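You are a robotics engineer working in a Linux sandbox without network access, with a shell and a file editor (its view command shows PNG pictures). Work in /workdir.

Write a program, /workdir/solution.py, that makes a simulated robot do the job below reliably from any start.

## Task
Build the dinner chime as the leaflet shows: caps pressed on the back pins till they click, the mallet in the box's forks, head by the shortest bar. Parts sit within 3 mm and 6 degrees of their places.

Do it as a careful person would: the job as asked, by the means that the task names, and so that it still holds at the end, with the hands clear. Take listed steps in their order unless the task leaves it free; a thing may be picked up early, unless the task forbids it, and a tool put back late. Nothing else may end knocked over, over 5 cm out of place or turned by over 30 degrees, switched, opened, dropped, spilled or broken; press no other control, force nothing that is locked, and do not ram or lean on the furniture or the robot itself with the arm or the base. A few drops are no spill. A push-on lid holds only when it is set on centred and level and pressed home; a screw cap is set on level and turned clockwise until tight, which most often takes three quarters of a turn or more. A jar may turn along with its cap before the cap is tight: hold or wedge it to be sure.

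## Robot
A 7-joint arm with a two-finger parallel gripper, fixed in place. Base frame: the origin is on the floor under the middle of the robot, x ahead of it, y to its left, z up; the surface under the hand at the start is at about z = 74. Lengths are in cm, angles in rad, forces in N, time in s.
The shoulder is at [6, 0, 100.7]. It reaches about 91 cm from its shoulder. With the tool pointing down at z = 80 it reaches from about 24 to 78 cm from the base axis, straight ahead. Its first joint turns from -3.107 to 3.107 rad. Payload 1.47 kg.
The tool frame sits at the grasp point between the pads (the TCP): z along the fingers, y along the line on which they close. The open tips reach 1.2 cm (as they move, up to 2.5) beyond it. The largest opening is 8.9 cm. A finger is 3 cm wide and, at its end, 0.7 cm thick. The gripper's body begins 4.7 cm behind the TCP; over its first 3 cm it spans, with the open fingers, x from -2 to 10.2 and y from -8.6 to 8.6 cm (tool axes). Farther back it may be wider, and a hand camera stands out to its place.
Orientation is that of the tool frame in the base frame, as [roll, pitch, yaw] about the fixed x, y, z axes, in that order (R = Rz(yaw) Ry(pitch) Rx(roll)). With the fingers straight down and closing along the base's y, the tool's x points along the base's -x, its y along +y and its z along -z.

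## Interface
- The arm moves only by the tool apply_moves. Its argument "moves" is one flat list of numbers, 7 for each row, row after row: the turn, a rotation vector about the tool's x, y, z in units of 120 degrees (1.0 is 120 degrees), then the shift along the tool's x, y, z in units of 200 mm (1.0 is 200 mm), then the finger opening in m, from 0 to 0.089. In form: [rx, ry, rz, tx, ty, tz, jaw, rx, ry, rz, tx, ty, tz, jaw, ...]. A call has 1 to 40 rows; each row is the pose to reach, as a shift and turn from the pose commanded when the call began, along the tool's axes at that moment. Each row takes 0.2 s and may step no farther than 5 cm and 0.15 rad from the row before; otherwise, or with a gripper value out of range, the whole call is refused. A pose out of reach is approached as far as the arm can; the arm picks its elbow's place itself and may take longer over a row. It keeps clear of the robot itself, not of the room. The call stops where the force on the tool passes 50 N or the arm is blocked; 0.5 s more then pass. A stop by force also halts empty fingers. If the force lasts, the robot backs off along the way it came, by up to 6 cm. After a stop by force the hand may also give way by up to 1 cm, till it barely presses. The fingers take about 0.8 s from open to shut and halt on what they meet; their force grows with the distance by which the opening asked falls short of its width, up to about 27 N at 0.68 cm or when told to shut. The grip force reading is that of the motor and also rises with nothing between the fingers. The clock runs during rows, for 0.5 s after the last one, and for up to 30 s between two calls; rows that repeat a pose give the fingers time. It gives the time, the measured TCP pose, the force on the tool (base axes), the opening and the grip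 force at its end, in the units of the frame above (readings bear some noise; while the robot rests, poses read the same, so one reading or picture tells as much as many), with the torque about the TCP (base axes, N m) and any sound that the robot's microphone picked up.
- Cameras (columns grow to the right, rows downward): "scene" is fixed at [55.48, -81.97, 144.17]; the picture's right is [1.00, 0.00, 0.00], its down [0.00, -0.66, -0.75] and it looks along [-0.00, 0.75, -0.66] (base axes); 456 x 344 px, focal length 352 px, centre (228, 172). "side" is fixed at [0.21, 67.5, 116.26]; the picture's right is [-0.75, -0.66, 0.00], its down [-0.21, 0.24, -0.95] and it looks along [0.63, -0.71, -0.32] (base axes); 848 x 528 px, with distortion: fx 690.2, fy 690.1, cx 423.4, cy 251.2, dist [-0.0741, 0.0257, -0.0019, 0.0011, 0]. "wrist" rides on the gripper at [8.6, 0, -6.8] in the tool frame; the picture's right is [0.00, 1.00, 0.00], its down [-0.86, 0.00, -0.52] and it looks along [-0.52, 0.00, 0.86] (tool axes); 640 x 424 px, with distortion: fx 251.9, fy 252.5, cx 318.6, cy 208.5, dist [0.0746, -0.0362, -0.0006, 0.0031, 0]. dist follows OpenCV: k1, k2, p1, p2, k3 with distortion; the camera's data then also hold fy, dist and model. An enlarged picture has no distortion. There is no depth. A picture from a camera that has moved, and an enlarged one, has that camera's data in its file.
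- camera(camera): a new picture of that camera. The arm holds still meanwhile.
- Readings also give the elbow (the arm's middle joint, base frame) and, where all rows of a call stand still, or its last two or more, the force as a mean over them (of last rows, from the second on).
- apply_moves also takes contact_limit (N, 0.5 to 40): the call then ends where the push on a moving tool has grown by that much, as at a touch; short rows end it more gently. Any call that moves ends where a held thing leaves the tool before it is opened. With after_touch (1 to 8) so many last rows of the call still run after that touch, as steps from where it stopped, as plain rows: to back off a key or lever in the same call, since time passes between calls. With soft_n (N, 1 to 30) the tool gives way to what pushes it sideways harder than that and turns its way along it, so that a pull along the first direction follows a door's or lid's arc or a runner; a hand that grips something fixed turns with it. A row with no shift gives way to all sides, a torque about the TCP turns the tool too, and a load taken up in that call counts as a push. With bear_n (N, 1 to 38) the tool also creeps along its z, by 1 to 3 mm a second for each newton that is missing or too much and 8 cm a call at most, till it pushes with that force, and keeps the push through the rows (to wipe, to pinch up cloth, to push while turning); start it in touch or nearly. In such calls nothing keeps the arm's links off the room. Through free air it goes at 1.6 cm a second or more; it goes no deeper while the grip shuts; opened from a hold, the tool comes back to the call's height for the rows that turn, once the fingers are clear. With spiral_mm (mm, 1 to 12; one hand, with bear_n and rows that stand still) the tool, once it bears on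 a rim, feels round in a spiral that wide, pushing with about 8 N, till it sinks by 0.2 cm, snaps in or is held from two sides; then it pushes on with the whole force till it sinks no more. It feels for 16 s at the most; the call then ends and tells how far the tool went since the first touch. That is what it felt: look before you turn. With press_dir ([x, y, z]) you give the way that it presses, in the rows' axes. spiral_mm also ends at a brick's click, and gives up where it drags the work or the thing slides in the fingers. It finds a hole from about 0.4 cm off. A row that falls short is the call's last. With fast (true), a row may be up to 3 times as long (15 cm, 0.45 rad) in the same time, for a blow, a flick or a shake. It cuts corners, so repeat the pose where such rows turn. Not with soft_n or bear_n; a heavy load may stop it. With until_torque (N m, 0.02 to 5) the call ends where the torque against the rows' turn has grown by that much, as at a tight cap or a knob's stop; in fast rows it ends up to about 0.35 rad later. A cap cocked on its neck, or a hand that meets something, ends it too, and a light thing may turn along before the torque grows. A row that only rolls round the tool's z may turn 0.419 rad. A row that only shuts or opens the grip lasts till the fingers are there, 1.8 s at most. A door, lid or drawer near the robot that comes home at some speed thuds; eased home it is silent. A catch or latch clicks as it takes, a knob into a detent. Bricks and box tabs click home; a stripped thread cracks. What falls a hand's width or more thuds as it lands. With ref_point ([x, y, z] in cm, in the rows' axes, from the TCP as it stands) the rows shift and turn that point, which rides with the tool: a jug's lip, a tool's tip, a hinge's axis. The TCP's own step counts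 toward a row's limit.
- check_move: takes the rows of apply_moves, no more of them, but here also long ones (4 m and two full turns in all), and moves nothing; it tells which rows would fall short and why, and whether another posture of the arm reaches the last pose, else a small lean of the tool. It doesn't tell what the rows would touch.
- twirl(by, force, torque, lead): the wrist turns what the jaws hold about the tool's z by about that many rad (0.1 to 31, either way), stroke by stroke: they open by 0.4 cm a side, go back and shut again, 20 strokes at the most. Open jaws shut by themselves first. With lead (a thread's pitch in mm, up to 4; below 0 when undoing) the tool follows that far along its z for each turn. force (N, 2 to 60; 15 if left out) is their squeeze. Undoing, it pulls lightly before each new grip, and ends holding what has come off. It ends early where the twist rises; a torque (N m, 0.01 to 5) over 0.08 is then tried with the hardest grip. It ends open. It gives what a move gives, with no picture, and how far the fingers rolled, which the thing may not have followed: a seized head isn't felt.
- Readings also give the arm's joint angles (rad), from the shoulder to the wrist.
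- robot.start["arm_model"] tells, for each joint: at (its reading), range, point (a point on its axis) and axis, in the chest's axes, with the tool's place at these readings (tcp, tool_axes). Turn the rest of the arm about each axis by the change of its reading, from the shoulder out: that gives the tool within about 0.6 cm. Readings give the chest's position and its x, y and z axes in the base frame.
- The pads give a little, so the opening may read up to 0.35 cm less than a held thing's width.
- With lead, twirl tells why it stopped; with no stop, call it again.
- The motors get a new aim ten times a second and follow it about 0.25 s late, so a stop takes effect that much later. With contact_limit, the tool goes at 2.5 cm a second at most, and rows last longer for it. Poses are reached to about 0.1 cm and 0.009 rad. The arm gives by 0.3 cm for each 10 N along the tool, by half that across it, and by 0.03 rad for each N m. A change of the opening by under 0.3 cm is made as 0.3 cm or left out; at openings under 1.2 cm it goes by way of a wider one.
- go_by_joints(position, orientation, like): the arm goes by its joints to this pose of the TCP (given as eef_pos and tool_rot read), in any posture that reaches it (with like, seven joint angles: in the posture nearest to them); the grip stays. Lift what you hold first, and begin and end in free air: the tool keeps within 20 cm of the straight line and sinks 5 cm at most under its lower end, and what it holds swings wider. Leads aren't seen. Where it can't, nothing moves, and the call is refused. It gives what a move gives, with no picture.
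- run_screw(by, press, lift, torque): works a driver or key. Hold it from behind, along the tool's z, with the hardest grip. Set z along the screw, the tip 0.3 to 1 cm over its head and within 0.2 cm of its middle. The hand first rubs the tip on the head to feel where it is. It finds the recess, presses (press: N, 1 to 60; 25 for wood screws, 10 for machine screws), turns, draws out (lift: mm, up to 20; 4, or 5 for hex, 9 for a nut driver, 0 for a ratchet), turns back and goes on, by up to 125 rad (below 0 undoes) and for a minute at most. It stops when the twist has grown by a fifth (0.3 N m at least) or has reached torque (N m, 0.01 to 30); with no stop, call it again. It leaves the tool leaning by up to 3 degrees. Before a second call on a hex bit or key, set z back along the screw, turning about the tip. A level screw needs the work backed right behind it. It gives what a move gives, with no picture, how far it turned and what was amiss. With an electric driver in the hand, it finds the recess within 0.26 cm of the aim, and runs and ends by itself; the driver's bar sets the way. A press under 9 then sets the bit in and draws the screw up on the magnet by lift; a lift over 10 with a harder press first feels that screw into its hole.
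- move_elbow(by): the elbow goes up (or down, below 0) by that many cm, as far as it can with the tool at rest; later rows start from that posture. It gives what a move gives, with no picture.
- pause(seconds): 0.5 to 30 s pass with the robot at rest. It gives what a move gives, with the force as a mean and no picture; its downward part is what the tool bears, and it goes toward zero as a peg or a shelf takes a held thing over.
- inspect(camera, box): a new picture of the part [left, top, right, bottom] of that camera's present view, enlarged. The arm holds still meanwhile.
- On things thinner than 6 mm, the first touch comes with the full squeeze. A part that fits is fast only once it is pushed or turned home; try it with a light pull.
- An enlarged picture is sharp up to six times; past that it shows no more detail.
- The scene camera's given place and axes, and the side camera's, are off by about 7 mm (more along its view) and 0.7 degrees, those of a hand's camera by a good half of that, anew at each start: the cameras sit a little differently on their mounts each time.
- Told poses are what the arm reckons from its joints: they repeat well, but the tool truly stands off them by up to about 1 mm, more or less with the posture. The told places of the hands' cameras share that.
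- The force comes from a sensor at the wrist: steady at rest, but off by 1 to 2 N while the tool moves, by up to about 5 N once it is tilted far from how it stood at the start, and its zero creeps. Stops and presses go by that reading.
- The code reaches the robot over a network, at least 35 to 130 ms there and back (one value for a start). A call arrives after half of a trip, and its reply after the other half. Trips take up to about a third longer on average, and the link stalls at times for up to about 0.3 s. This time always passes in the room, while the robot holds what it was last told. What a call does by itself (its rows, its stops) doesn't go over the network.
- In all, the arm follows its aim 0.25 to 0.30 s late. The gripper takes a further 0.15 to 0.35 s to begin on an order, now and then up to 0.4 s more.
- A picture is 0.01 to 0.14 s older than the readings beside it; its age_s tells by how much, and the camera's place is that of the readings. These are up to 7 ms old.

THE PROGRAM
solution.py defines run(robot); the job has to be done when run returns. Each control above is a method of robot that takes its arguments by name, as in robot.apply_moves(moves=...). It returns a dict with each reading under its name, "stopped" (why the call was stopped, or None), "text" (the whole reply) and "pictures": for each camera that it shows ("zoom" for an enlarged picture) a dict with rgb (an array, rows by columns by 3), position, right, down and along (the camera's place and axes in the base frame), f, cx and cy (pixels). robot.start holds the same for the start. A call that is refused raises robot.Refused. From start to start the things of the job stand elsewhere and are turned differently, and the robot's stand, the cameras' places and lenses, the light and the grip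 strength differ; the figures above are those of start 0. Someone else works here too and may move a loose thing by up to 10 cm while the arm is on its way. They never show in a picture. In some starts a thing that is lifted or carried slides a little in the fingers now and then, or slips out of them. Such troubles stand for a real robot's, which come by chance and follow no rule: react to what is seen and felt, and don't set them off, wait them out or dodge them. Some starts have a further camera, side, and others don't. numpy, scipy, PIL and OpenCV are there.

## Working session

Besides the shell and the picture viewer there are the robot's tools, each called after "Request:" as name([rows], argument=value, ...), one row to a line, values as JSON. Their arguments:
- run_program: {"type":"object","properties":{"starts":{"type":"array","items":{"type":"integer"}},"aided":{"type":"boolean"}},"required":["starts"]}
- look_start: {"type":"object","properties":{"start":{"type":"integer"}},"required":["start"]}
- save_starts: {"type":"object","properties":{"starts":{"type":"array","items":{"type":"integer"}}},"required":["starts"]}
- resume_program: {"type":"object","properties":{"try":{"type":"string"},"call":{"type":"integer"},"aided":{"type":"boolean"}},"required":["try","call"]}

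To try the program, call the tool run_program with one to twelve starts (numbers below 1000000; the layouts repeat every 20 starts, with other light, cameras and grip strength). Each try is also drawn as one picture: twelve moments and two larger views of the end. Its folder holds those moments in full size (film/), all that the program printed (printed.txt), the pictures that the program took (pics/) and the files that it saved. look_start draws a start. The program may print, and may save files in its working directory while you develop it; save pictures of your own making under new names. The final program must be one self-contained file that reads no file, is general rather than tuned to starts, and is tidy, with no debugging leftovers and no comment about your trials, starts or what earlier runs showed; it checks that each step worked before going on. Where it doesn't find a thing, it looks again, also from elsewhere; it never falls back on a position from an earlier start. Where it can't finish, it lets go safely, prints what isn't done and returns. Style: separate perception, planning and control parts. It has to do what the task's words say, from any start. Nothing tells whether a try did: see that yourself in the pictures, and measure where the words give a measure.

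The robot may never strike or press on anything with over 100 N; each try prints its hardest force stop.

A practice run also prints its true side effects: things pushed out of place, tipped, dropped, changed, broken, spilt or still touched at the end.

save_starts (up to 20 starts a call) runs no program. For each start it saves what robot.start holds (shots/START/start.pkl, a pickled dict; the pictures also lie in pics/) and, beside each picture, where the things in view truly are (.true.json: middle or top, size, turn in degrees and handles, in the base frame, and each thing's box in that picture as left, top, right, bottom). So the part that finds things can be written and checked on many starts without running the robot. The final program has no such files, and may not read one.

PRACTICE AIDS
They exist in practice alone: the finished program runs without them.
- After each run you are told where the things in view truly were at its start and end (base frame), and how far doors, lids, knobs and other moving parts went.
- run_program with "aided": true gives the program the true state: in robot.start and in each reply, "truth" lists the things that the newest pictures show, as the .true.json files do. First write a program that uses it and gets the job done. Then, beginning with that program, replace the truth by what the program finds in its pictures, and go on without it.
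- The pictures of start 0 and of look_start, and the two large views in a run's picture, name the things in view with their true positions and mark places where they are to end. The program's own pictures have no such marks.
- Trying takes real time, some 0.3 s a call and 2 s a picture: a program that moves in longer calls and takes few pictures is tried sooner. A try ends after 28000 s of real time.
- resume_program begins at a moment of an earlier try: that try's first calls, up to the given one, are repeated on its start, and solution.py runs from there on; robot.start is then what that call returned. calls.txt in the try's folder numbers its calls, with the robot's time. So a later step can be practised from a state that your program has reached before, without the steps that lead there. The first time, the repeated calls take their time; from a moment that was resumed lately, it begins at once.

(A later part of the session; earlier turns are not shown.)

View /workdir/viz/m_scene.png

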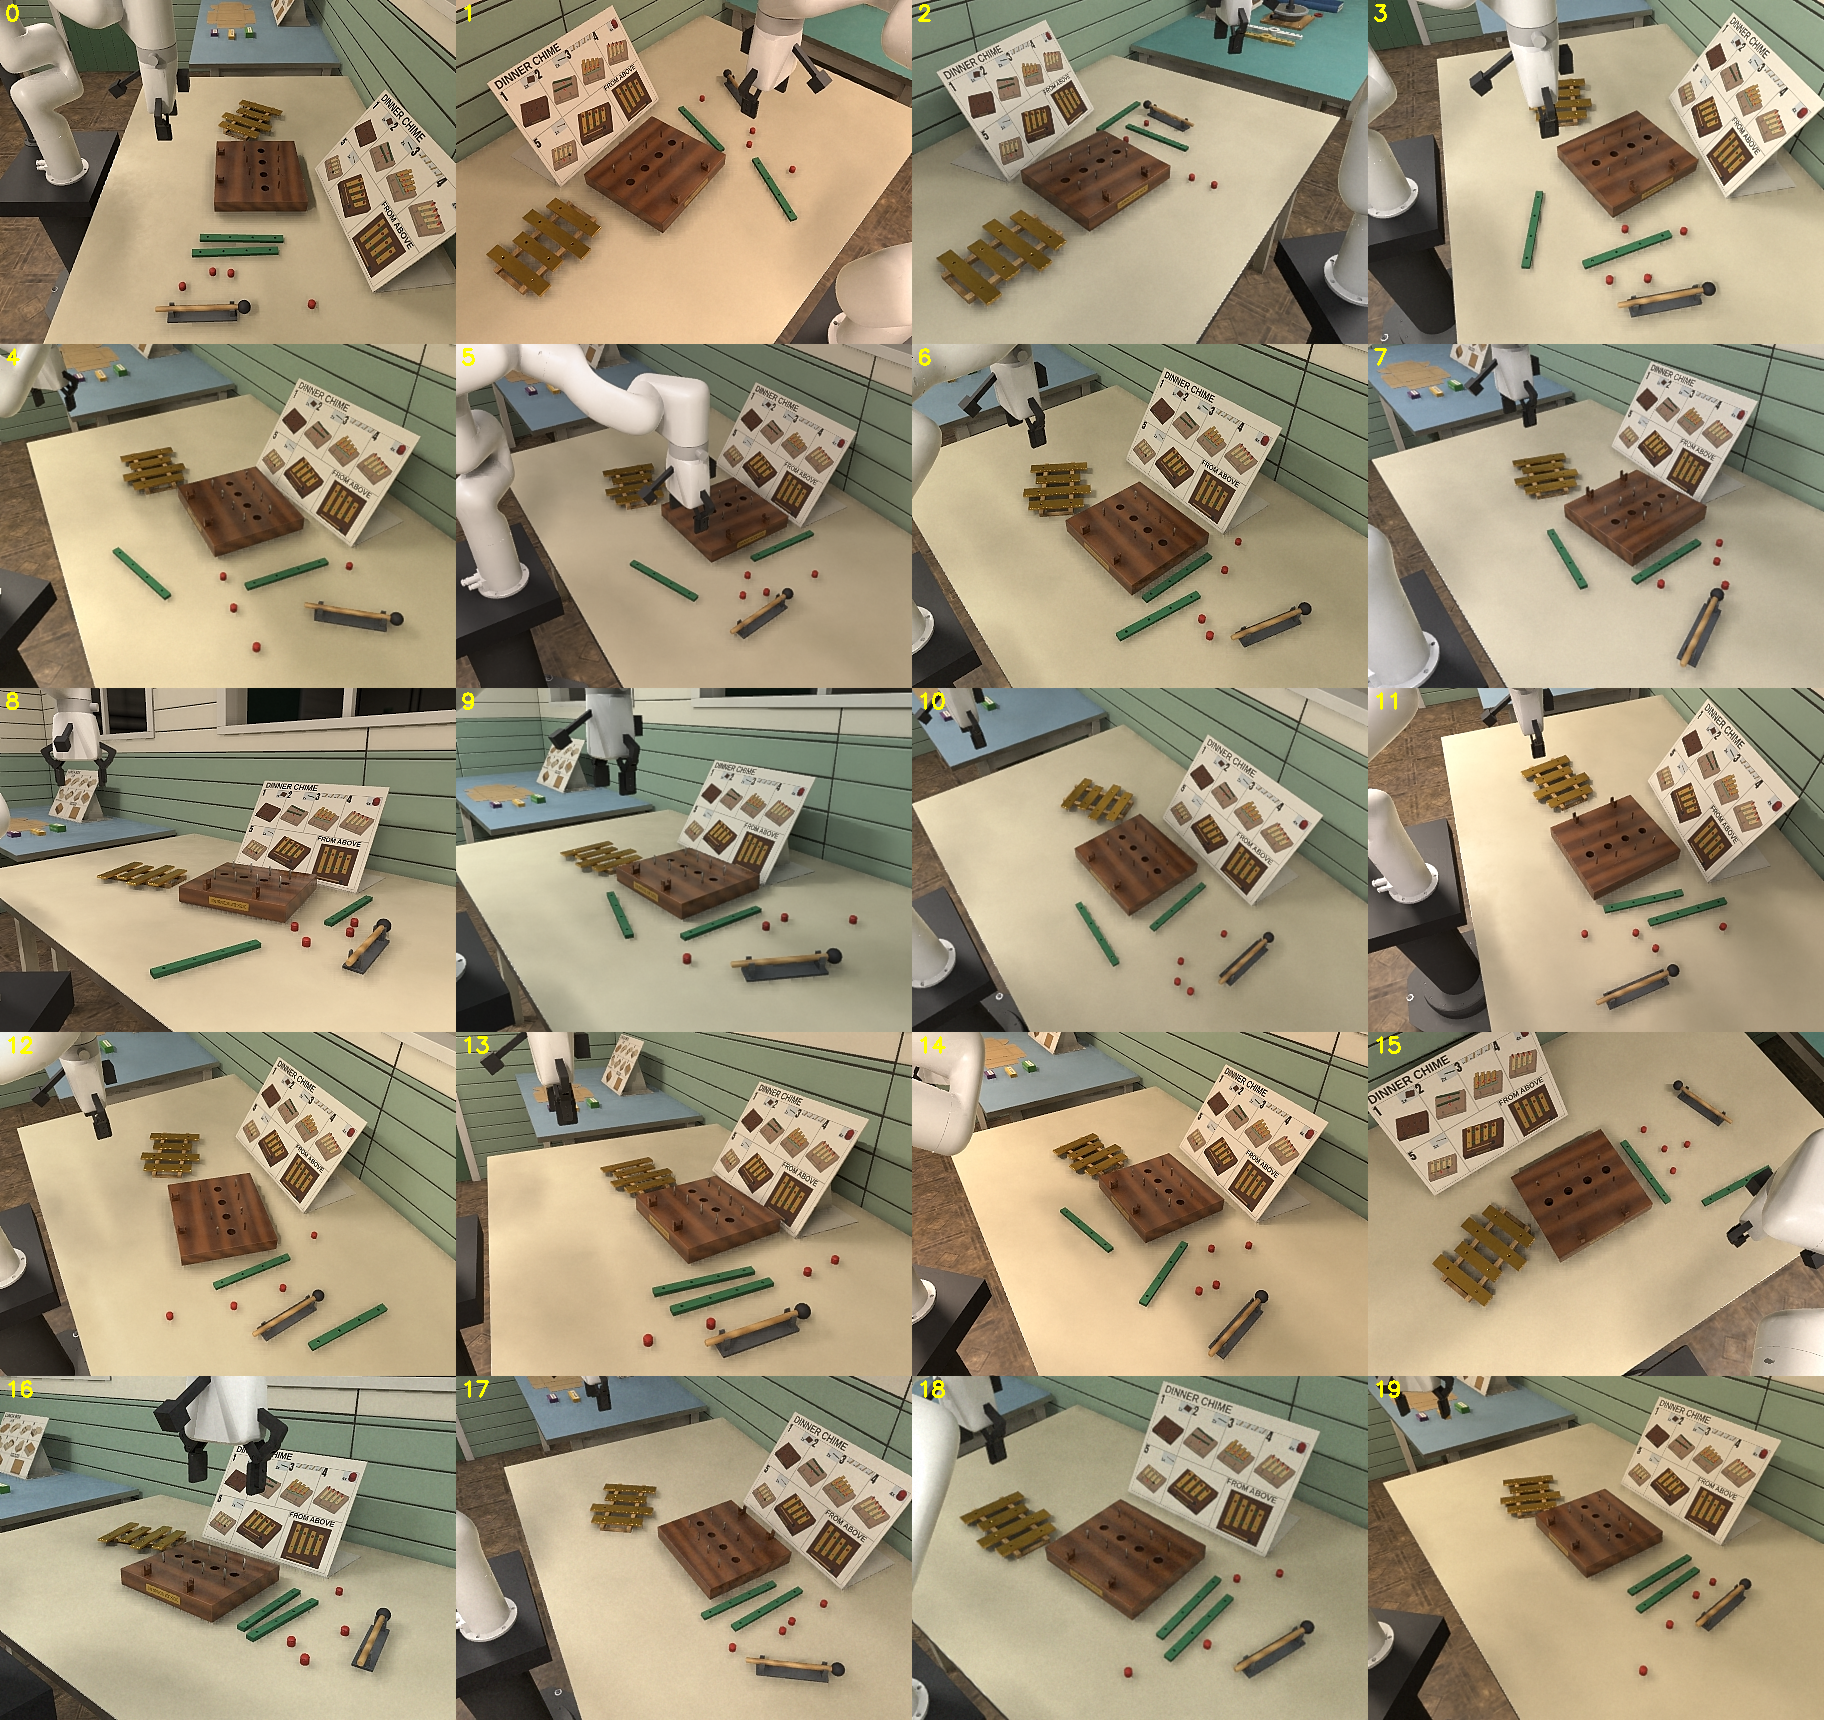

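View /workdir/viz/m_wrist.png

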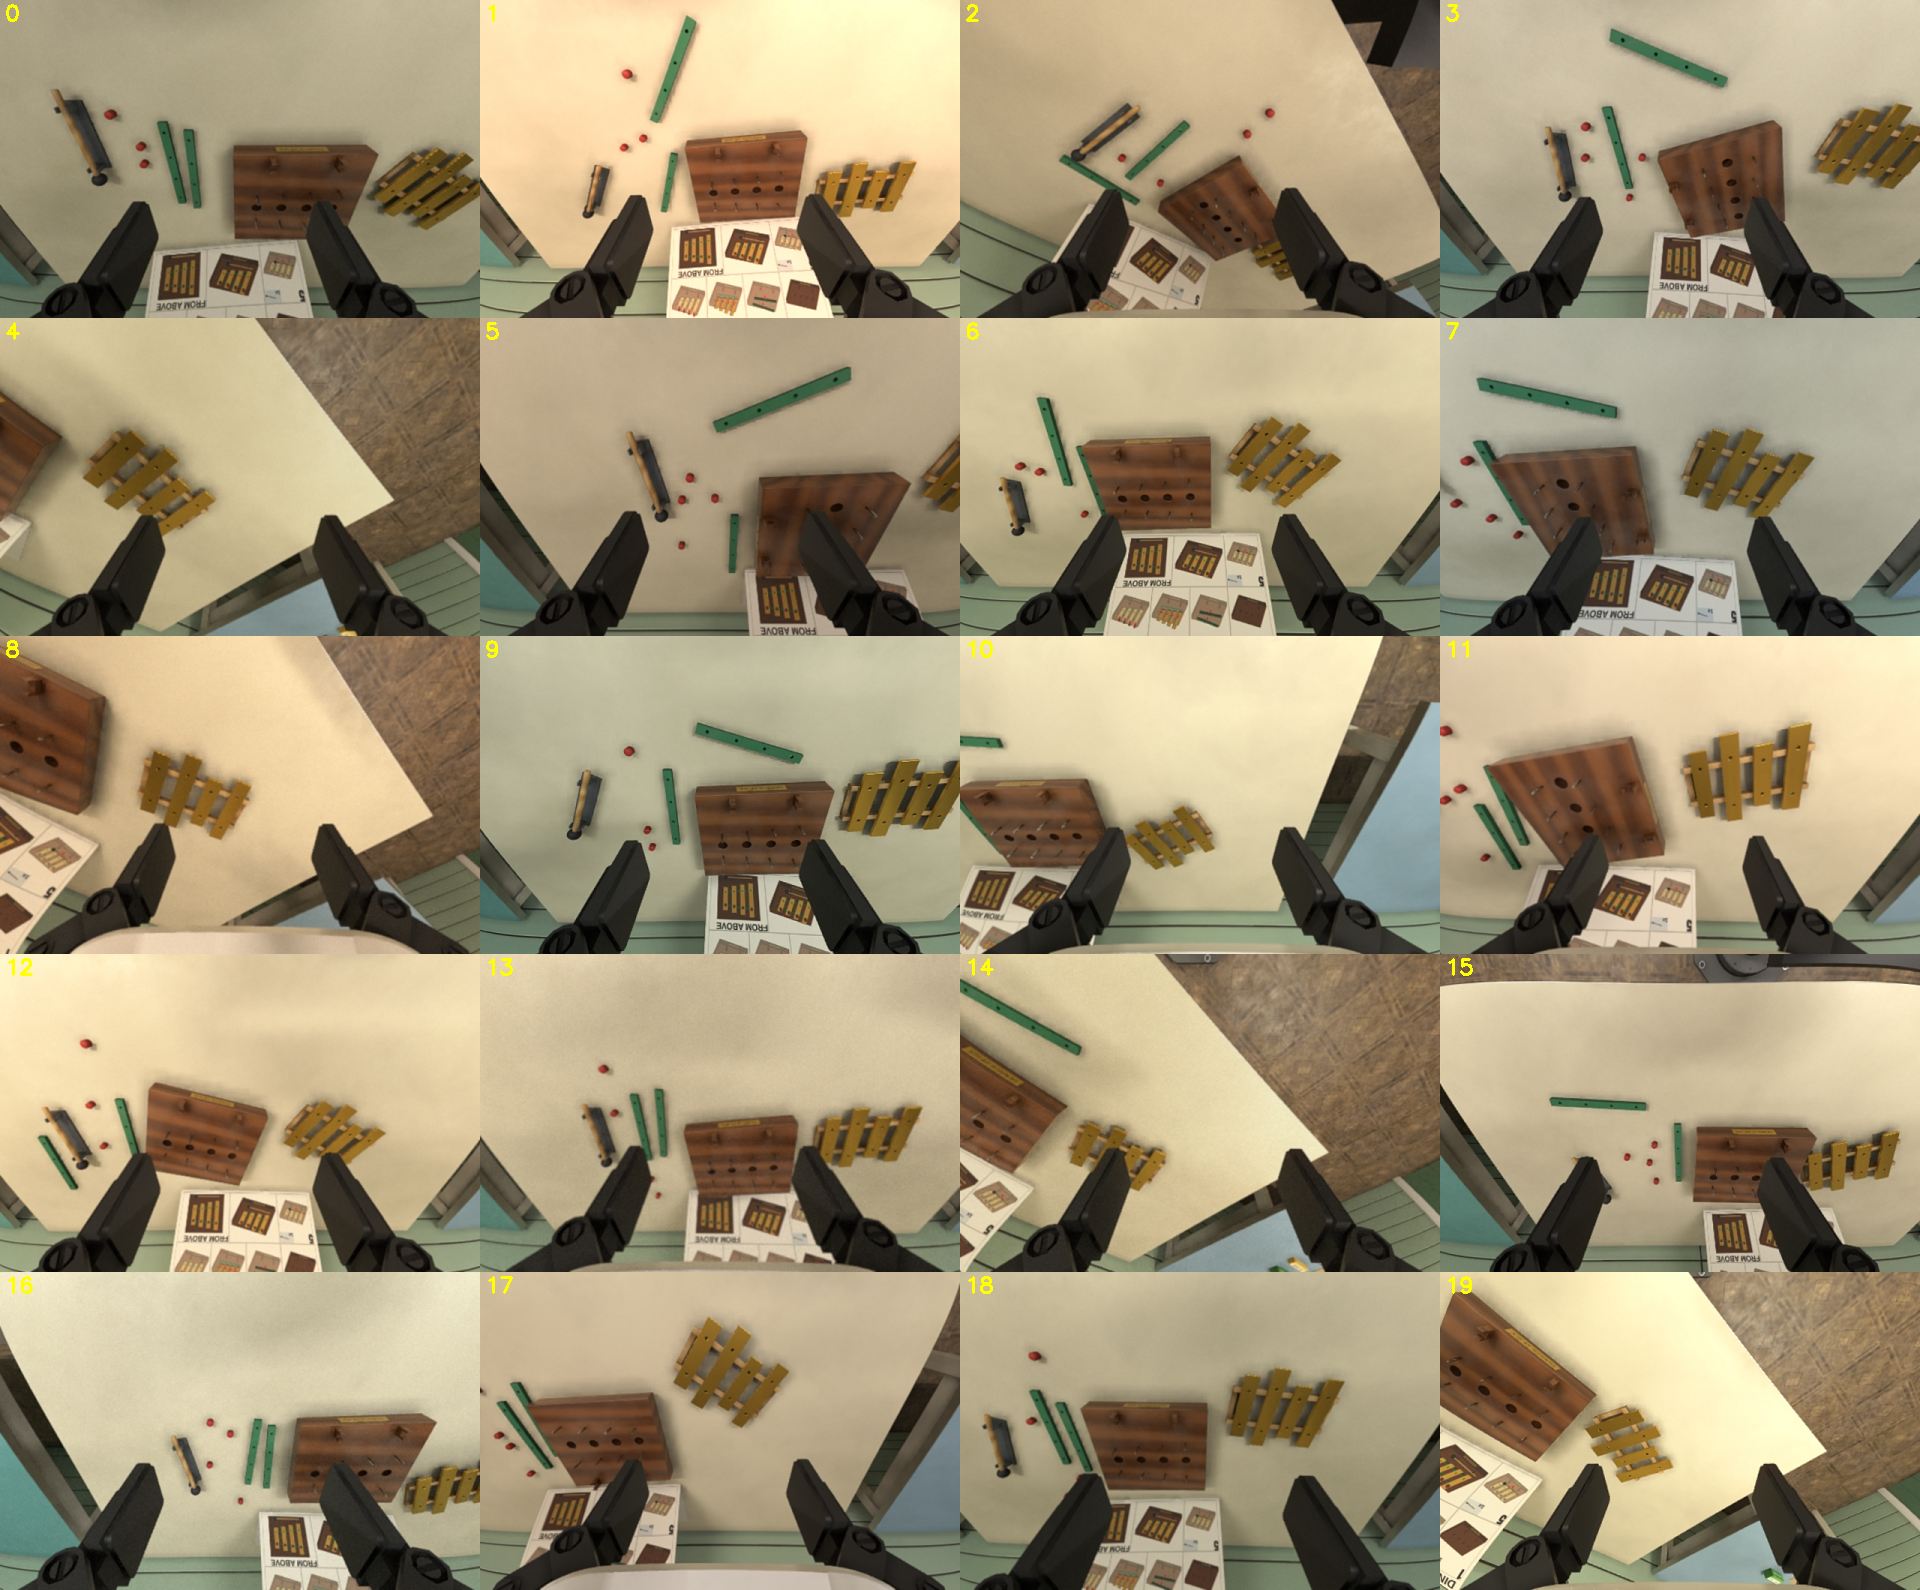

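```bash
cd /workdir; cat > tools/tr.py <<'E'
import json,math,sys
def truth(i):
    T={}
    for cam in ('scene','wrist','side'):
        for t in json.load(open(f'/workdir/shots/{i}/pics/000_{cam}.true.json'))['things']:
            T[(t['name'],tuple(t['centre']))]=t
    return list(T.values())
if __name__=='__main__':
  for i in range(20):
    T=truth(i)
    def f(t): return '(%.0f,%.0f|%.0f r%.0f)'%(t['centre'][0],t['centre'][1],t['yaw'],math.hypot(t['centre'][0]-6,t['centre'][1]))
    g=lambda n:' '.join(f(t) for t in T if t['name']==n)
    print(i,'box',g('sound box'),'str',g('cushion strip'),'bar',g('long chime bar'),'mal',g('mallet'),'capR',sorted(round(math.hypot(t['centre'][0]-6,t['centre'][1])) for t in T if t['name']=='pin cap'), {t['foot_top_z'][0] for t in T if t['name']=='sound box'})
  print({(t['name'],tuple(t['size'])) for i in range(20) for t in truth(i)})
E
python3 tools/tr.py
cat > solution.py <<'E'
import numpy as np, pickle
from scipy.spatial.transform import Rotation as Ro
def run(robot):
    st=[robot.start]
    def pose():
        r=st[0]; return np.array(r['eef_pos']),Ro.from_euler('xyz',r['tool_rot']).as_matrix()
    def go(p,R,jaw=0.089):
        p0,R0=pose()
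        d=R0.T@(np.array(p)-p0); w=Ro.from_matrix(R0.T@R).as_rotvec()
        n=int(max(np.linalg.norm(d)/4.5,np.linalg.norm(w)/0.14))+1
        rows=[]
        for k in range(1,n+1): rows+=list(w*k/n/np.radians(120))+list(d*k/n/20)+[jaw]
        r=robot.apply_moves(moves=[float(x) for x in rows]); st[0]=r
        print(r['text'], list(r.keys()), list(r['pictures'].keys()))
        return r
    def down(yaw,tilt=0):
        return (Ro.from_euler('z',yaw,degrees=True)*Ro.from_euler('y',tilt,degrees=True)).as_matrix()@np.diag([-1.,1,-1])
    go([68,-5,104],down(0,-20))
    r=robot.camera(camera='wrist'); print(r['text'])
    r=robot.inspect(camera='wrist',box=[160,50,480,300]); print(r['text'],{k:(v if k!='rgb' else v.shape) for k,v in r['pictures']['zoom'].items()})
    r=robot.inspect(camera='side',box=[240,100,470,280]); print(r['text'])
    r=robot.inspect(camera='side',box=[290,235,540,375]); print(r['text'])
    r=robot.inspect(camera='side',box=[340,165,460,260]); print(r['text'])
    go([62,-3.7,92],down(0,31))
    r=robot.camera(camera='wrist')
    r=robot.inspect(camera='wrist',box=[120,0,520,400])
    go([56,-32,88],down(0,31))
    r=robot.camera(camera='wrist')
    r=robot.inspect(camera='wrist',box=[120,0,520,400])
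    r=robot.inspect(camera='side',box=[550,220,700,300]); print(r['text'])
E
```

```text
0 box (64,-4|-90 r58) str (59,-26|-1 r59) (57,-30|2 r60) bar (68,35|-120 r71) mal (50,-46|1 r64) capR [56, 58, 62, 81] {74.0}
1 box (66,-5|-85 r60) str (40,-21|-28 r40) (68,-26|-15 r67) bar (69,36|-84 r72) mal (69,-45|-27 r78) capR [45, 56, 61, 79] {74.0}
2 box (52,-40|-144 r61) str (42,-72|-135 r80) (33,-58|-47 r64) bar (80,-13|-141 r75) mal (28,-67|-55 r70) capR [38, 43, 68, 72] {74.0}
3 box (65,-7|17 r59) str (37,-19|-110 r37) (56,-32|5 r59) bar (56,33|-101 r60) mal (59,-45|-7 r69) capR [57, 58, 65, 71] {74.0}
4 box (53,-47|-138 r66) str (34,-64|130 r70) (25,-32|-118 r37) bar (72,-10|-142 r67) mal (26,-80|-84 r82) capR [55, 58, 63, 85] {74.0}
5 box (67,-9|3 r62) str (40,-21|111 r40) (75,-27|0 r74) bar (55,29|-104 r57) mal (54,-44|7 r65) capR [60, 62, 66, 79] {74.0}
6 box (62,-9|-88 r56) str (62,-25|0 r61) (51,-30|-7 r55) bar (61,28|-123 r61) mal (68,-48|-16 r78) capR [64, 65, 72, 80] {74.0}
7 box (66,7|-176 r61) str (44,5|78 r38) (62,-10|1 r57) bar (62,47|-109 r73) mal (53,-28|21 r54) capR [51, 64, 66, 71] {74.0}
8 box (52,-45|-118 r65) str (42,-67|-43 r76) (20,-36|120 r38) bar (71,-8|-115 r65) mal (22,-64|-38 r66) capR [57, 59, 68, 71] {74.0}
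9 box (64,3|-88 r58) str (43,-0|-107 r37) (58,-17|178 r55) bar (54,41|-85 r64) mal (56,-36|-29 r62) capR [45, 63, 68, 82] {74.0}
10 box (65,-5|-89 r59) str (66,-24|7 r64) (43,-17|-94 r41) bar (67,33|-61 r70) mal (68,-46|4 r77) capR [61, 62, 64, 74] {74.0}
11 box (60,-6|-169 r54) str (61,-25|-5 r60) (70,-32|-2 r71) bar (51,33|-78 r56) mal (51,-45|3 r63) capR [48, 59, 65, 80] {74.0}
12 box (62,-11|-106 r57) str (61,-31|177 r63) (72,-54|179 r85) bar (66,30|-121 r67) mal (62,-46|4 r72) capR [46, 59, 70, 81] {74.0}
13 box (68,-6|-84 r62) str (58,-27|-6 r58) (59,-32|178 r62) bar (60,33|-83 r63) mal (60,-42|-2 r69) capR [51, 60, 79, 86] {74.0}
14 box (54,-46|-136 r67) str (37,-30|-123 r43) (28,-53|-17 r58) bar (75,-13|-124 r70) mal (17,-70|-30 r71) capR [64, 68, 70, 80] {74.0}
15 box (61,-11|-90 r56) str (58,-29|1 r59) (42,-47|-93 r59) bar (57,24|-69 r56) mal (66,-54|17 r81) capR [60, 66, 68, 72] {74.0}
16 box (58,-5|-88 r53) str (59,-24|-180 r58) (57,-29|-5 r59) bar (66,35|-71 r69) mal (60,-46|10 r71) capR [56, 57, 68, 76] {74.0}
17 box (66,-4|94 r60) str (61,-21|3 r59) (66,-26|7 r65) bar (54,34|-123 r58) mal (61,-42|-33 r69) capR [56, 67, 70, 79] {74.0}
18 box (61,-5|-90 r55) str (59,-24|-179 r59) (56,-29|-1 r58) bar (51,34|-97 r56) mal (60,-43|-16 r70) capR [42, 58, 72, 81] {74.0}
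19 box (51,-43|-137 r62) str (37,-61|136 r68) (32,-63|-42 r68) bar (75,-15|-159 r71) mal (28,-75|-40 r78) capR [58, 65, 74, 79] {74.0}
{('longest chime bar', (3.2, 19.0, 0.6)), ('mallet holder', (14.5, 3.6, 3.2)), ('sound box', (27.0, 25.0, 7.1)), ('short chime bar', (3.2, 15.0, 0.6)), ('mallet', (19.7, 2.7, 2.7)), ('pin cap', (1.6, 1.6, 1.6)), ('cushion strip', (21.0, 1.8, 1.0)), ('shortest chime bar', (3.2, 13.0, 0.6)), ('long chime bar', (3.2, 17.0, 0.6)), ('bar rest', (23.0, 9.2, 1.4))}
```

Request:
run_program(starts=[0], aided=true)

```text
start 0: the program ran to its end; ended at 7 s after 13 calls; force stops 0; side effects: none; picture: runs/003_start0/film.png
truly, at the start (base frame, cm): sound box middle [64.3, -3.7, 77.5], turned -90.0 degrees; cushion strip middle [58.9, -26.3, 74.5], turned -1.0 degrees; cushion strip middle [57.3, -30.5, 74.5], turned 2.0 degrees; longest chime bar middle [62.1, 25.1, 75.7], turned -120.0 degrees; long chime bar middle [67.8, 34.8, 75.7], turned -120.0 degrees; short chime bar middle [59.3, 20.3, 75.7], turned -120.0 degrees; shortest chime bar middle [64.9, 29.9, 75.7], turned -120.0 degrees; mallet middle [50.5, -45.8, 76.5], turned 1.0 degrees; pin cap middle [45.4, -39.8, 74.8], turned -58.0 degrees; pin cap middle [52.0, -36.1, 74.8], turned -107.0 degrees; pin cap middle [56.2, -36.5, 74.8], turned -64.0 degrees; pin cap middle [73.5, -44.1, 74.8], turned 99.0 degrees; mallet holder middle [50.2, -45.9, 75.6], turned 1.0 degrees
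truly, at the end (base frame, cm): sound box middle [64.3, -3.7, 77.5], turned -90.0 degrees; cushion strip middle [58.9, -26.3, 74.5], turned -1.0 degrees; cushion strip middle [57.3, -30.5, 74.5], turned 2.0 degrees; longest chime bar middle [62.1, 25.1, 75.7], turned -120.0 degrees; long chime bar middle [67.8, 34.8, 75.7], turned -120.0 degrees; short chime bar middle [59.3, 20.3, 75.7], turned -120.0 degrees; shortest chime bar middle [64.9, 29.9, 75.7], turned -120.0 degrees; mallet middle [50.5, -45.8, 76.5], turned 1.0 degrees; pin cap middle [45.4, -39.8, 74.8], turned -58.0 degrees; pin cap middle [52.0, -36.1, 74.8], turned -107.0 degrees; pin cap middle [56.2, -36.5, 74.8], turned -64.0 degrees; pin cap middle [73.5, -44.1, 74.8], turned 99.0 degrees; mallet holder middle [50.2, -45.9, 75.6], turned 1.0 degrees; leaflet middle [94.4, -19.2, 87.3], turned -83.0 degrees
time_s: 2.1
eef_pos: [68.02, -4.98, 103.95]
tool_rot: [-3.14, 0.346, 3.14]
wrist_force: [0.1, 0.2, -0.2]
ft_torque: [-0.01, -0.02, -0.02]
opening: 8.88
grasp_force: 0.1
joint angles: [-0.202, 0.23, 0.129, 1.662, -0.005, 0.906, 3.063]
elbow: [17.69, -1.71, 128.01]
joints allow a turn about the tool's z of: [0.0, -6.283]
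chest position: [0.03, 0.0, 100.7]
chest axes: [[1.0, 0.0001, 0.0], [-0.0001, 1.0, 0.0], [0.0, 0.0, 1.0]] ['stopped', 'text', 'time_s', 'eef_pos', 'tool_rot', 'wrist_force', 'ft_torque', 'opening', 'grasp_force', 'joint angles', 'elbow', "joints allow a turn about the tool's z of", 'chest position', 'chest axes', 'truth', 'pictures'] []
taken
1.72 times; it has an f, cx and cy of its own {'position': array([ 57.61,  -4.91, 107.48]), 'right': array([ 0.0027,  1.    , -0.0021]), 'down': array([ 6.282e-01, -1.000e-04,  7.781e-01]), 'along': array([ 0.7781, -0.0033, -0.6282]), 'f': 434.5, 'cx': 319.1, 'cy': 266.2, 'age_s': 0.034, 'rgb': (422, 640, 3)}
2.90 times; it has an f, cx and cy of its own
3.37 times; it has an f, cx and cy of its own
5.54 times; it has an f, cx and cy of its own
time_s: 4.6
eef_pos: [62.07, -3.75, 91.99]
tool_rot: [-3.14, -0.539, 3.14]
wrist_force: [-0.3, -0.5, -0.4]
ft_torque: [0.06, -0.01, -0.01]
opening: 8.88
grasp_force: 0.1
joint angles: [-0.038, 1.009, -0.042, 0.635, -0.002, 2.035, 3.072]
elbow: [33.59, -1.31, 111.88]
joints allow a turn about the tool's z of: [0.0, -6.283]
chest position: [0.02, 0.0, 100.7]
chest axes: [[1.0, 0.0, 0.0], [0.0, 1.0, 0.0], [0.0, 0.0, 1.0]] ['stopped', 'text', 'time_s', 'eef_pos', 'tool_rot', 'wrist_force', 'ft_torque', 'opening', 'grasp_force', 'joint angles', 'elbow', "joints allow a turn about the tool's z of", 'chest position', 'chest axes', 'truth', 'pictures'] []
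time_s: 6.7
eef_pos: [56.07, -31.99, 88.05]
tool_rot: [3.142, -0.536, 3.141]
wrist_force: [0.3, -0.7, 0.4]
ft_torque: [0.08, 0.01, -0.04]
opening: 8.88
grasp_force: 0.1
joint angles: [-0.41, 1.136, -0.188, 0.543, -0.098, 1.939, 2.599]
elbow: [32.01, -12.31, 108.38]
joints allow a turn about the tool's z of: [0.524, -5.76]
chest position: [0.02, 0.01, 100.7]
chest axes: [[1.0, 0.0, 0.0], [0.0, 1.0, -0.0001], [0.0, 0.0001, 1.0]] ['stopped', 'text', 'time_s', 'eef_pos', 'tool_rot', 'wrist_force', 'ft_torque', 'opening', 'grasp_force', 'joint angles', 'elbow', "joints allow a turn about the tool's z of", 'chest position', 'chest axes', 'truth', 'pictures'] []
5.55 times; it has an f, cx and cy of its own
```

```bash
cd /workdir; ls runs/003_start0 runs/003_start0/pics; cat runs/003_start0/calls.txt
```

```text
runs/003_start0:
calls.txt
film
film.png
pics
printed.txt
solution.py

runs/003_start0/pics:
000_scene.json
000_scene.png
000_side.json
000_side.png
000_wrist.json
000_wrist.png
002_wrist.json
002_wrist.png
003_zoom.json
003_zoom.png
004_zoom.json
004_zoom.png
005_zoom.json
005_zoom.png
006_zoom.json
006_zoom.png
008_wrist.json
008_wrist.png
009_zoom.json
009_zoom.png
012_wrist.json
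012_wrist.png
013_zoom.json
013_zoom.png
014_zoom.json
014_zoom.png
1 2.1 s apply_moves
2 2.2 s camera
3 2.2 s inspect
4 2.3 s inspect
5 2.4 s inspect
6 2.4 s inspect
7 4.6 s apply_moves
8 4.6 s camera
9 4.7 s inspect
10 6.7 s apply_moves
11 6.7 s camera
12 6.8 s inspect
13 6.8 s inspect
```

View /workdir/runs/003_start0/pics/003_zoom.png

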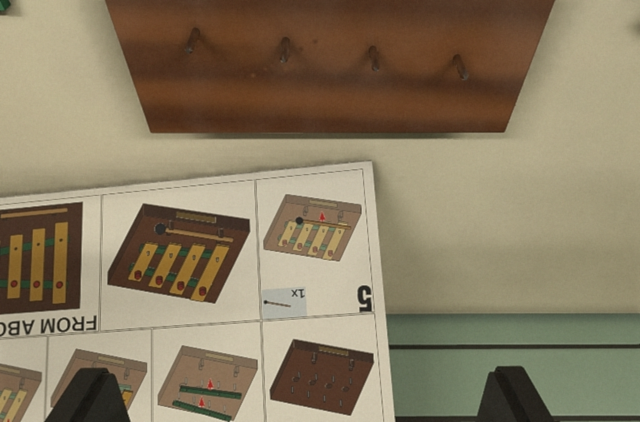

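View /workdir/runs/003_start0/pics/005_zoom.png

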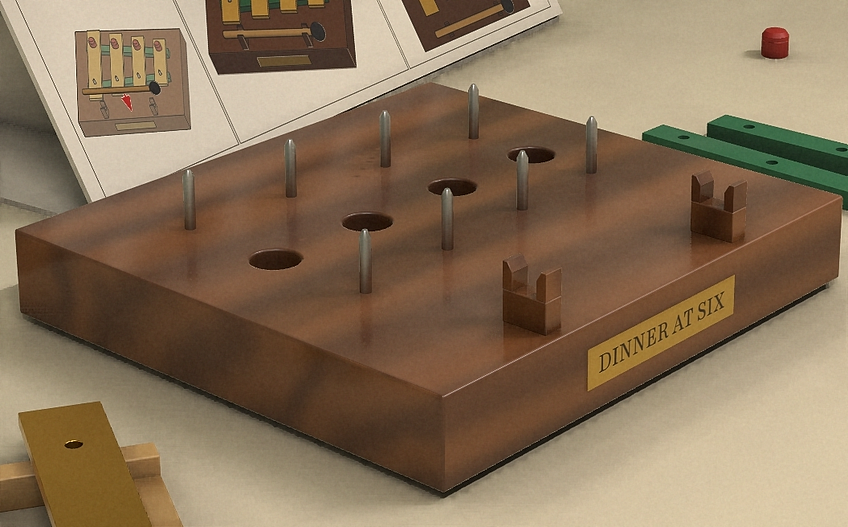

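View /workdir/runs/003_start0/pics/009_zoom.png

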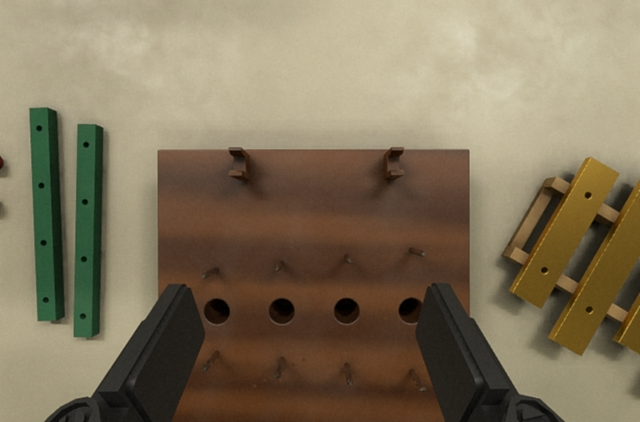

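View /workdir/runs/003_start0/pics/012_wrist.png

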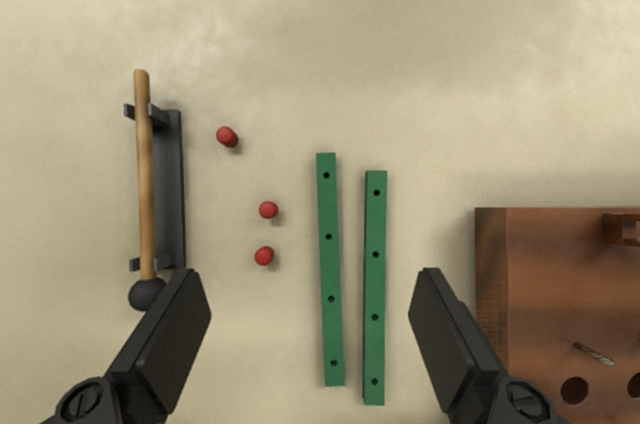

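View /workdir/runs/003_start0/pics/014_zoom.png

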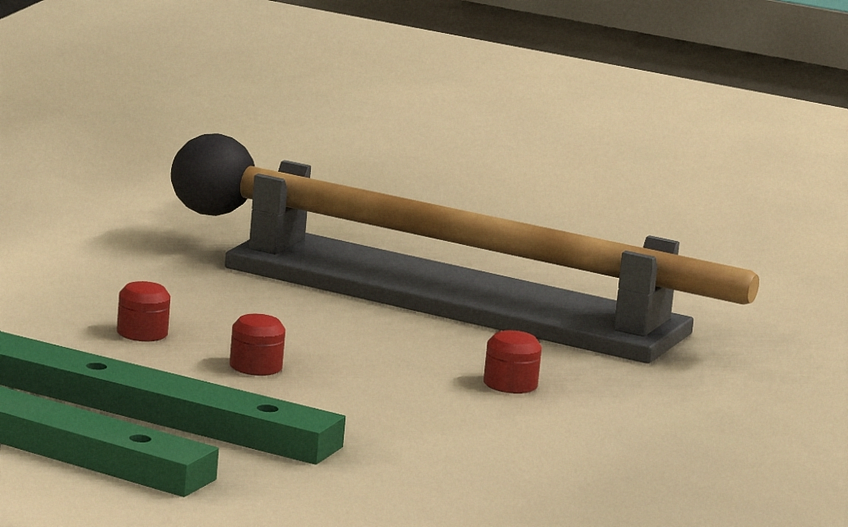

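View /workdir/runs/003_start0/pics/004_zoom.png

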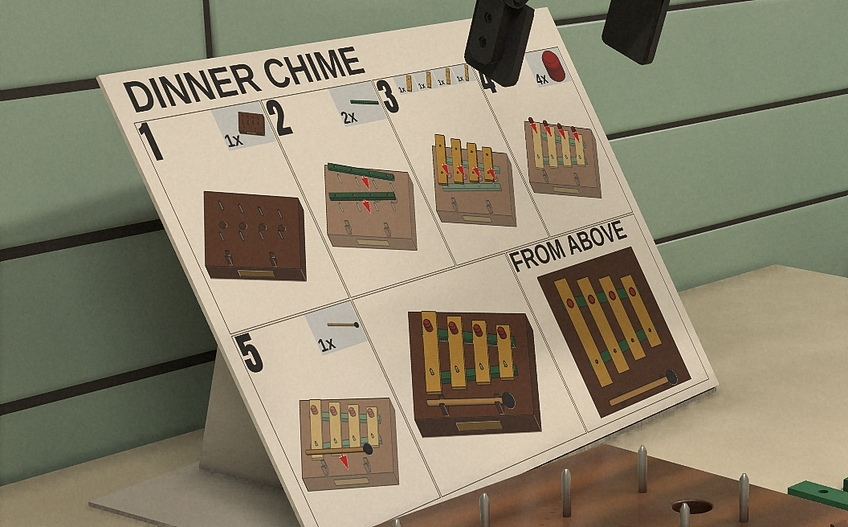

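View /workdir/runs/003_start0/film.png

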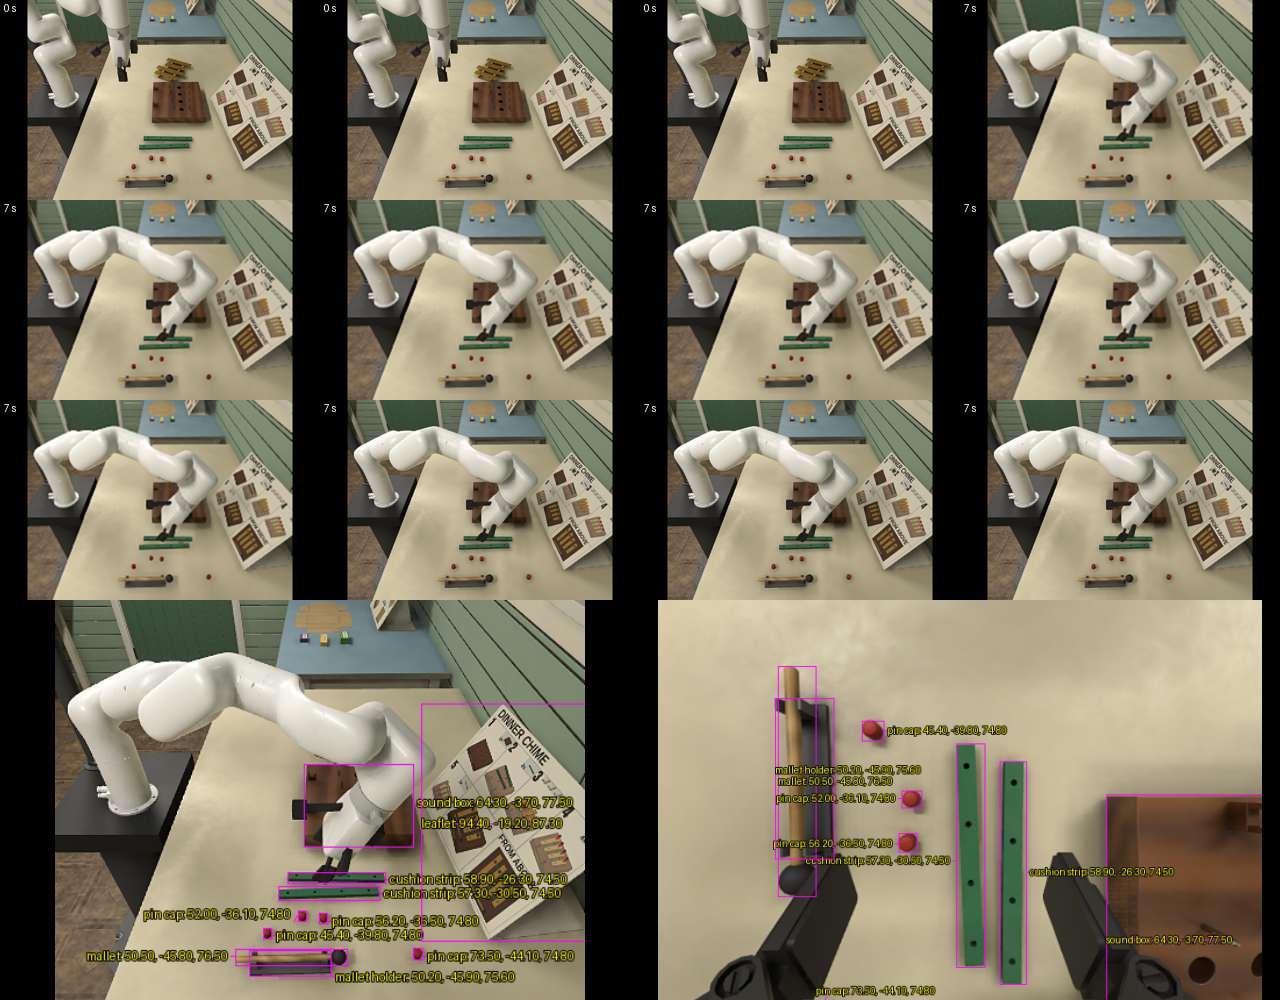

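```bash
cd /workdir; mkdir -p src; cat > src/probe_base.py <<'E'
import numpy as np, pickle, time, math
from scipy.spatial.transform import Rotation as Ro
SH=np.array([6.,0,100.7])
def wrap(a): return (a+np.pi)%(2*np.pi)-np.pi
def hand_rot(phi,lean=0.):
    c,s,ct,st=np.cos(phi),np.sin(phi),np.cos(lean),np.sin(lean)
    return np.array([[ct*c,s,st*c],[ct*s,-c,st*s],[st,0,-ct]])
class Arm:
    def __init__(s,robot):
        s.robot=robot; s.jaw=0.089; s.log=[]; s.take(robot.start)
    def take(s,r):
        s.r=r; s.p=np.array(r['eef_pos']); s.R=Ro.from_euler('xyz',r['tool_rot']).as_matrix(); return r
    def state(s):
        y=s.R[:,1]; phi=math.atan2(y[0],-y[1]); h=np.array([np.cos(phi),np.sin(phi),0])
        return phi, math.atan2(s.R[:,2]@h,-s.R[2,2])
    def rows(s,poses,**kw):
        m=[]
        for p,R in poses:
            m+=list(Ro.from_matrix(s.R.T@R).as_rotvec()/np.radians(120))+list(s.R.T@(p-s.p)/20)+[s.jaw]
        return s.take(s.robot.apply_moves(moves=[float(x) for x in m],**kw))
    def go(s,p,phi,lean=0.,step=4.):
        p=np.array(p,float); phi0,l0=s.state()
        def cyl(q): d=q-SH; return np.array([math.atan2(d[1],d[0]),math.hypot(d[0],d[1]),q[2]])
        a,b=cyl(s.p),cyl(p)
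        rel0=wrap(phi0-a[0]); j7=s.r['joint angles'][6]
        rel0+=2*np.pi*round((-j7-rel0)/(2*np.pi))
        rel1=wrap(phi-b[0])
        n=int(max((np.linalg.norm(p-s.p)*1.15)/step,(abs(rel1-rel0+b[0]-a[0])+abs(lean-l0))/0.13))+1
        P=[]
        for k in range(1,n+1):
            t=k/n; c=a+(b-a)*t
            P.append((np.array([SH[0]+c[1]*np.cos(c[0]),c[1]*np.sin(c[0]),c[2]]),hand_rot(c[0]+rel0+(rel1-rel0)*t,l0+(lean-l0)*t)))
        for i in range(0,n,18): r=s.rows(P[i:i+18])
        print('go',p.round(2),round(np.degrees(phi)),round(np.degrees(lean)),'err',(s.p-p).round(2),np.degrees(Ro.from_matrix(s.R.T@P[-1][1]).as_rotvec()).round(2),r['joint angles'],r['stopped'],r['time_s'])
        return r
    def line(s,d,step=0.5,**kw):
        d=np.array(d,float); n=min(40,int(np.linalg.norm(d)/step)+1)
        return s.rows([(s.p+d*k/n,s.R) for k in range(1,n+1)],**kw)
    def grip(s,w):
        s.jaw=w/100; return s.rows([(s.p,s.R)])
    def pic(s,box=None,cam='wrist',tag=''):
        r=s.robot.inspect(camera=cam,box=[int(v) for v in box]) if box is not None else s.robot.camera(camera=cam)
        p=dict(r['pictures']['zoom' if box is not None else cam]); p['tcp']=s.p.copy(); p['R']=s.R.copy(); p['opening']=s.r['opening']; p['tag']=tag; p['box']=box; p['truth']=r.get('truth')
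        s.log.append(p); return p
    def zoom_at(s,q,zoom=4,tag=''):
        Rc=s.R@s.camR; pc=s.p+s.R@s.camp
        v=Rc.T@(np.array(q)-pc); u=318.6+251.9*v[0]/v[2]; w=208.5+252.5*v[1]/v[2]
        hw,hh=320/zoom,212/zoom
        u=np.clip(u,hw,640-hw); w=np.clip(w,hh,424-hh)
        return s.pic([u-hw,w-hh,u+hw,w+hh],tag=tag)
    def setcam(s):
        c=s.robot.start['pictures']['wrist']; s.camR=s.R.T@np.array([c['right'],c['down'],c['along']]).T; s.camp=s.R.T@(c['position']-s.p)
    def save(s): pickle.dump(s.log,open('log.pkl','wb'))
D=np.radians
E
cat > /tmp/run.py <<'E'
def run(robot):
    a=Arm(robot); a.setcam(); t0=time.time()
    print(a.camp,a.camR)
    B=np.array([64.3,-3.7,78.])
    a.go([50,-10,106],D(0),D(31))
    a.pic(tag='survey')
    def view(target,phi,lean,dist):
        R=hand_rot(D(phi),D(lean)); Rc=R@a.camR
        d=Rc@np.array([0,-0.3,1.]); d/=np.linalg.norm(d)
        a.go(target-d*dist-R@a.camp,D(phi),D(lean))
    for phi,lean,dist in ((0,0,24),(0,20,22),(90,10,24),(-90,10,24),(160,-10,22),(-45,30,26),(50,-15,24)):
        view(B,phi,lean,dist)
        a.pic(tag='box')
        for dx,dy in ((-6,-6),(-6,6),(6,-6),(6,6)):
            a.zoom_at(B+[dx,dy,1],2.6,tag='boxz')
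    print(time.time()-t0)
    a.go([60,-20,103],D(150),D(-20))
    a.go([72,-27,97],D(170),D(-30))
    a.pic(tag='leaf')
    a.zoom_at([88,-30,80],3,tag='leafz')
    a.zoom_at([88,-19,80],3,tag='leafz')
    a.go([50,-10,100],D(0),D(0))
    a.go([40,-10,80],D(0),D(0))
    for w in (8.9,6,4.2,3,1.8,0):
        a.go([40,-10,78],D(0),D(0))
        r=a.grip(w); a.pic(tag='fing')
        r=a.line([0,0,-4],step=0.1,contact_limit=3)
        print(w,r['opening'],r['eef_pos'],r['wrist_force'],r['stopped'])
        r=a.take(robot.pause(seconds=0.5)); print(r['eef_pos'],r['wrist_force'])
    a.go([40,-10,85],D(0),D(0))
    print(r['text']); print(time.time()-t0)
    a.save()
E
cat src/probe_base.py /tmp/run.py > solution.py
```

```text
(no output)
```

Request:
run_program(starts=[0], aided=true)

```text
start 0: the program crashed; ended at 51 s after 53 calls; force stops 0; side effects: none; picture: runs/004_start0/film.png
truly, at the start (base frame, cm): sound box middle [64.3, -3.7, 77.5], turned -90.0 degrees; cushion strip middle [58.9, -26.3, 74.5], turned -1.0 degrees; cushion strip middle [57.3, -30.5, 74.5], turned 2.0 degrees; longest chime bar middle [62.1, 25.1, 75.7], turned -120.0 degrees; long chime bar middle [67.8, 34.8, 75.7], turned -120.0 degrees; short chime bar middle [59.3, 20.3, 75.7], turned -120.0 degrees; shortest chime bar middle [64.9, 29.9, 75.7], turned -120.0 degrees; mallet middle [50.5, -45.8, 76.5], turned 1.0 degrees; pin cap middle [45.4, -39.8, 74.8], turned -58.0 degrees; pin cap middle [52.0, -36.1, 74.8], turned -107.0 degrees; pin cap middle [56.2, -36.5, 74.8], turned -64.0 degrees; pin cap middle [73.5, -44.1, 74.8], turned 99.0 degrees; mallet holder middle [50.2, -45.9, 75.6], turned 1.0 degrees
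truly, at the end (base frame, cm): sound box middle [64.3, -3.7, 77.5], turned -90.0 degrees; cushion strip middle [58.9, -26.3, 74.5], turned -1.0 degrees; cushion strip middle [57.3, -30.5, 74.5], turned 2.0 degrees; longest chime bar middle [62.1, 25.1, 75.7], turned -120.0 degrees; long chime bar middle [67.8, 34.8, 75.7], turned -120.0 degrees; short chime bar middle [59.3, 20.3, 75.7], turned -120.0 degrees; shortest chime bar middle [64.9, 29.9, 75.7], turned -120.0 degrees; mallet middle [50.5, -45.8, 76.5], turned 1.0 degrees; pin cap middle [45.4, -39.8, 74.8], turned -58.0 degrees; pin cap middle [52.0, -36.1, 74.8], turned -107.0 degrees; pin cap middle [56.2, -36.5, 74.8], turned -64.0 degrees; pin cap middle [73.5, -44.1, 74.8], turned 99.0 degrees; leaflet middle [94.4, -19.2, 87.3], turned -83.0 degrees; mallet holder middle [50.2, -45.9, 75.6], turned 1.0 degrees
[ 8.62996885  0.05788047 -6.78997699] [[-1.89265333e-03 -8.55999198e-01 -5.16899494e-01]
 [ 9.99998971e-01 -1.39675376e-03 -1.35503093e-03]
 [ 4.07346014e-04 -5.16900612e-01  8.55999519e-01]]
go [ 50. -10. 106.] 0 31 err [ 0.02 -0.05 -0.03] [ 0.14  0.23 -0.39] [-0.037, -0.473, -0.208, 2.423, 0.047, 0.66, -0.269] None 7.0
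go [61.65 -3.66 94.45] 0 0 err [0.08 0.12 0.08] [ 0.02 -0.    0.23] [0.038, 0.314, -0.117, 1.705, 0.04, 1.127, -0.094] None 8.9
go [56.38 -3.66 90.56] 0 20 err [-0.1  -0.05 -0.03] [ 0.03 -0.11 -0.  ] [0.04, 0.0, -0.117, 2.361, 0.063, 0.433, -0.129] None 10.6
go [64.26 -9.17 93.74] 90 10 err [0.02 0.01 0.04] [ 0.22 -0.08 -0.1 ] [-0.192, 0.457, -0.037, 1.517, 0.202, 1.213, -1.869] None 14.2
go [64.34  1.77 93.74] -90 10 err [0.01 0.06 0.04] [-0.06 -0.31  0.21] [0.464, 0.454, -0.457, 1.581, 0.017, 1.157, 1.607] None 20.7
go [64.83 -3.93 92.84] 160 -10 err [ 0.04  0.06 -0.01] [-0.26  0.08  0.03] [-0.234, 0.321, 0.208, 1.798, -0.162, 0.867, -2.738] None 30.2
go [56.5   4.14 92.85] -45 30 err [0.03 0.05 0.01] [-0.22 -0.2  -0.18] [0.15, 0.014, 0.063, 2.251, -0.712, 0.702, 1.517] None 38.2
go [65.36 -2.38 94.58] 50 -15 err [-0.07 -0.01 -0.02] [-0.02  0.01 -0.2 ] [-0.021, 0.604, 0.086, 1.25, -0.239, 1.475, -0.77] None 43.5
85.99503207206726
go [ 60. -20. 103.] 150 -20 err [0.02 0.09 0.02] [ 0.06 -0.    0.27] [-0.489, 0.079, 0.159, 1.881, -0.103, 0.841, -2.899] None 47.4
Traceback (most recent call last):
  File "solution.py", line 72, in run
    a.go([72,-27,97],D(170),D(-30))
    ~~~~^^^^^^^^^^^^^^^^^^^^^^^^^^^
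  File "solution.py", line 33, in go
    for i in range(0,n,18): r=s.rows(P[i:i+18])
                              ~~~~~~^^^^^^^^^^^
  File "solution.py", line 20, in rows
    return s.take(s.robot.apply_moves(moves=[float(x) for x in m],**kw))
                  ~~~~~~~~~~~~~~~~~~~^^^^^^^^^^^^^^^^^^^^^^^^^^^^^^^^^^
Refused: row 1 steps farther than a row can; nothing moved
```

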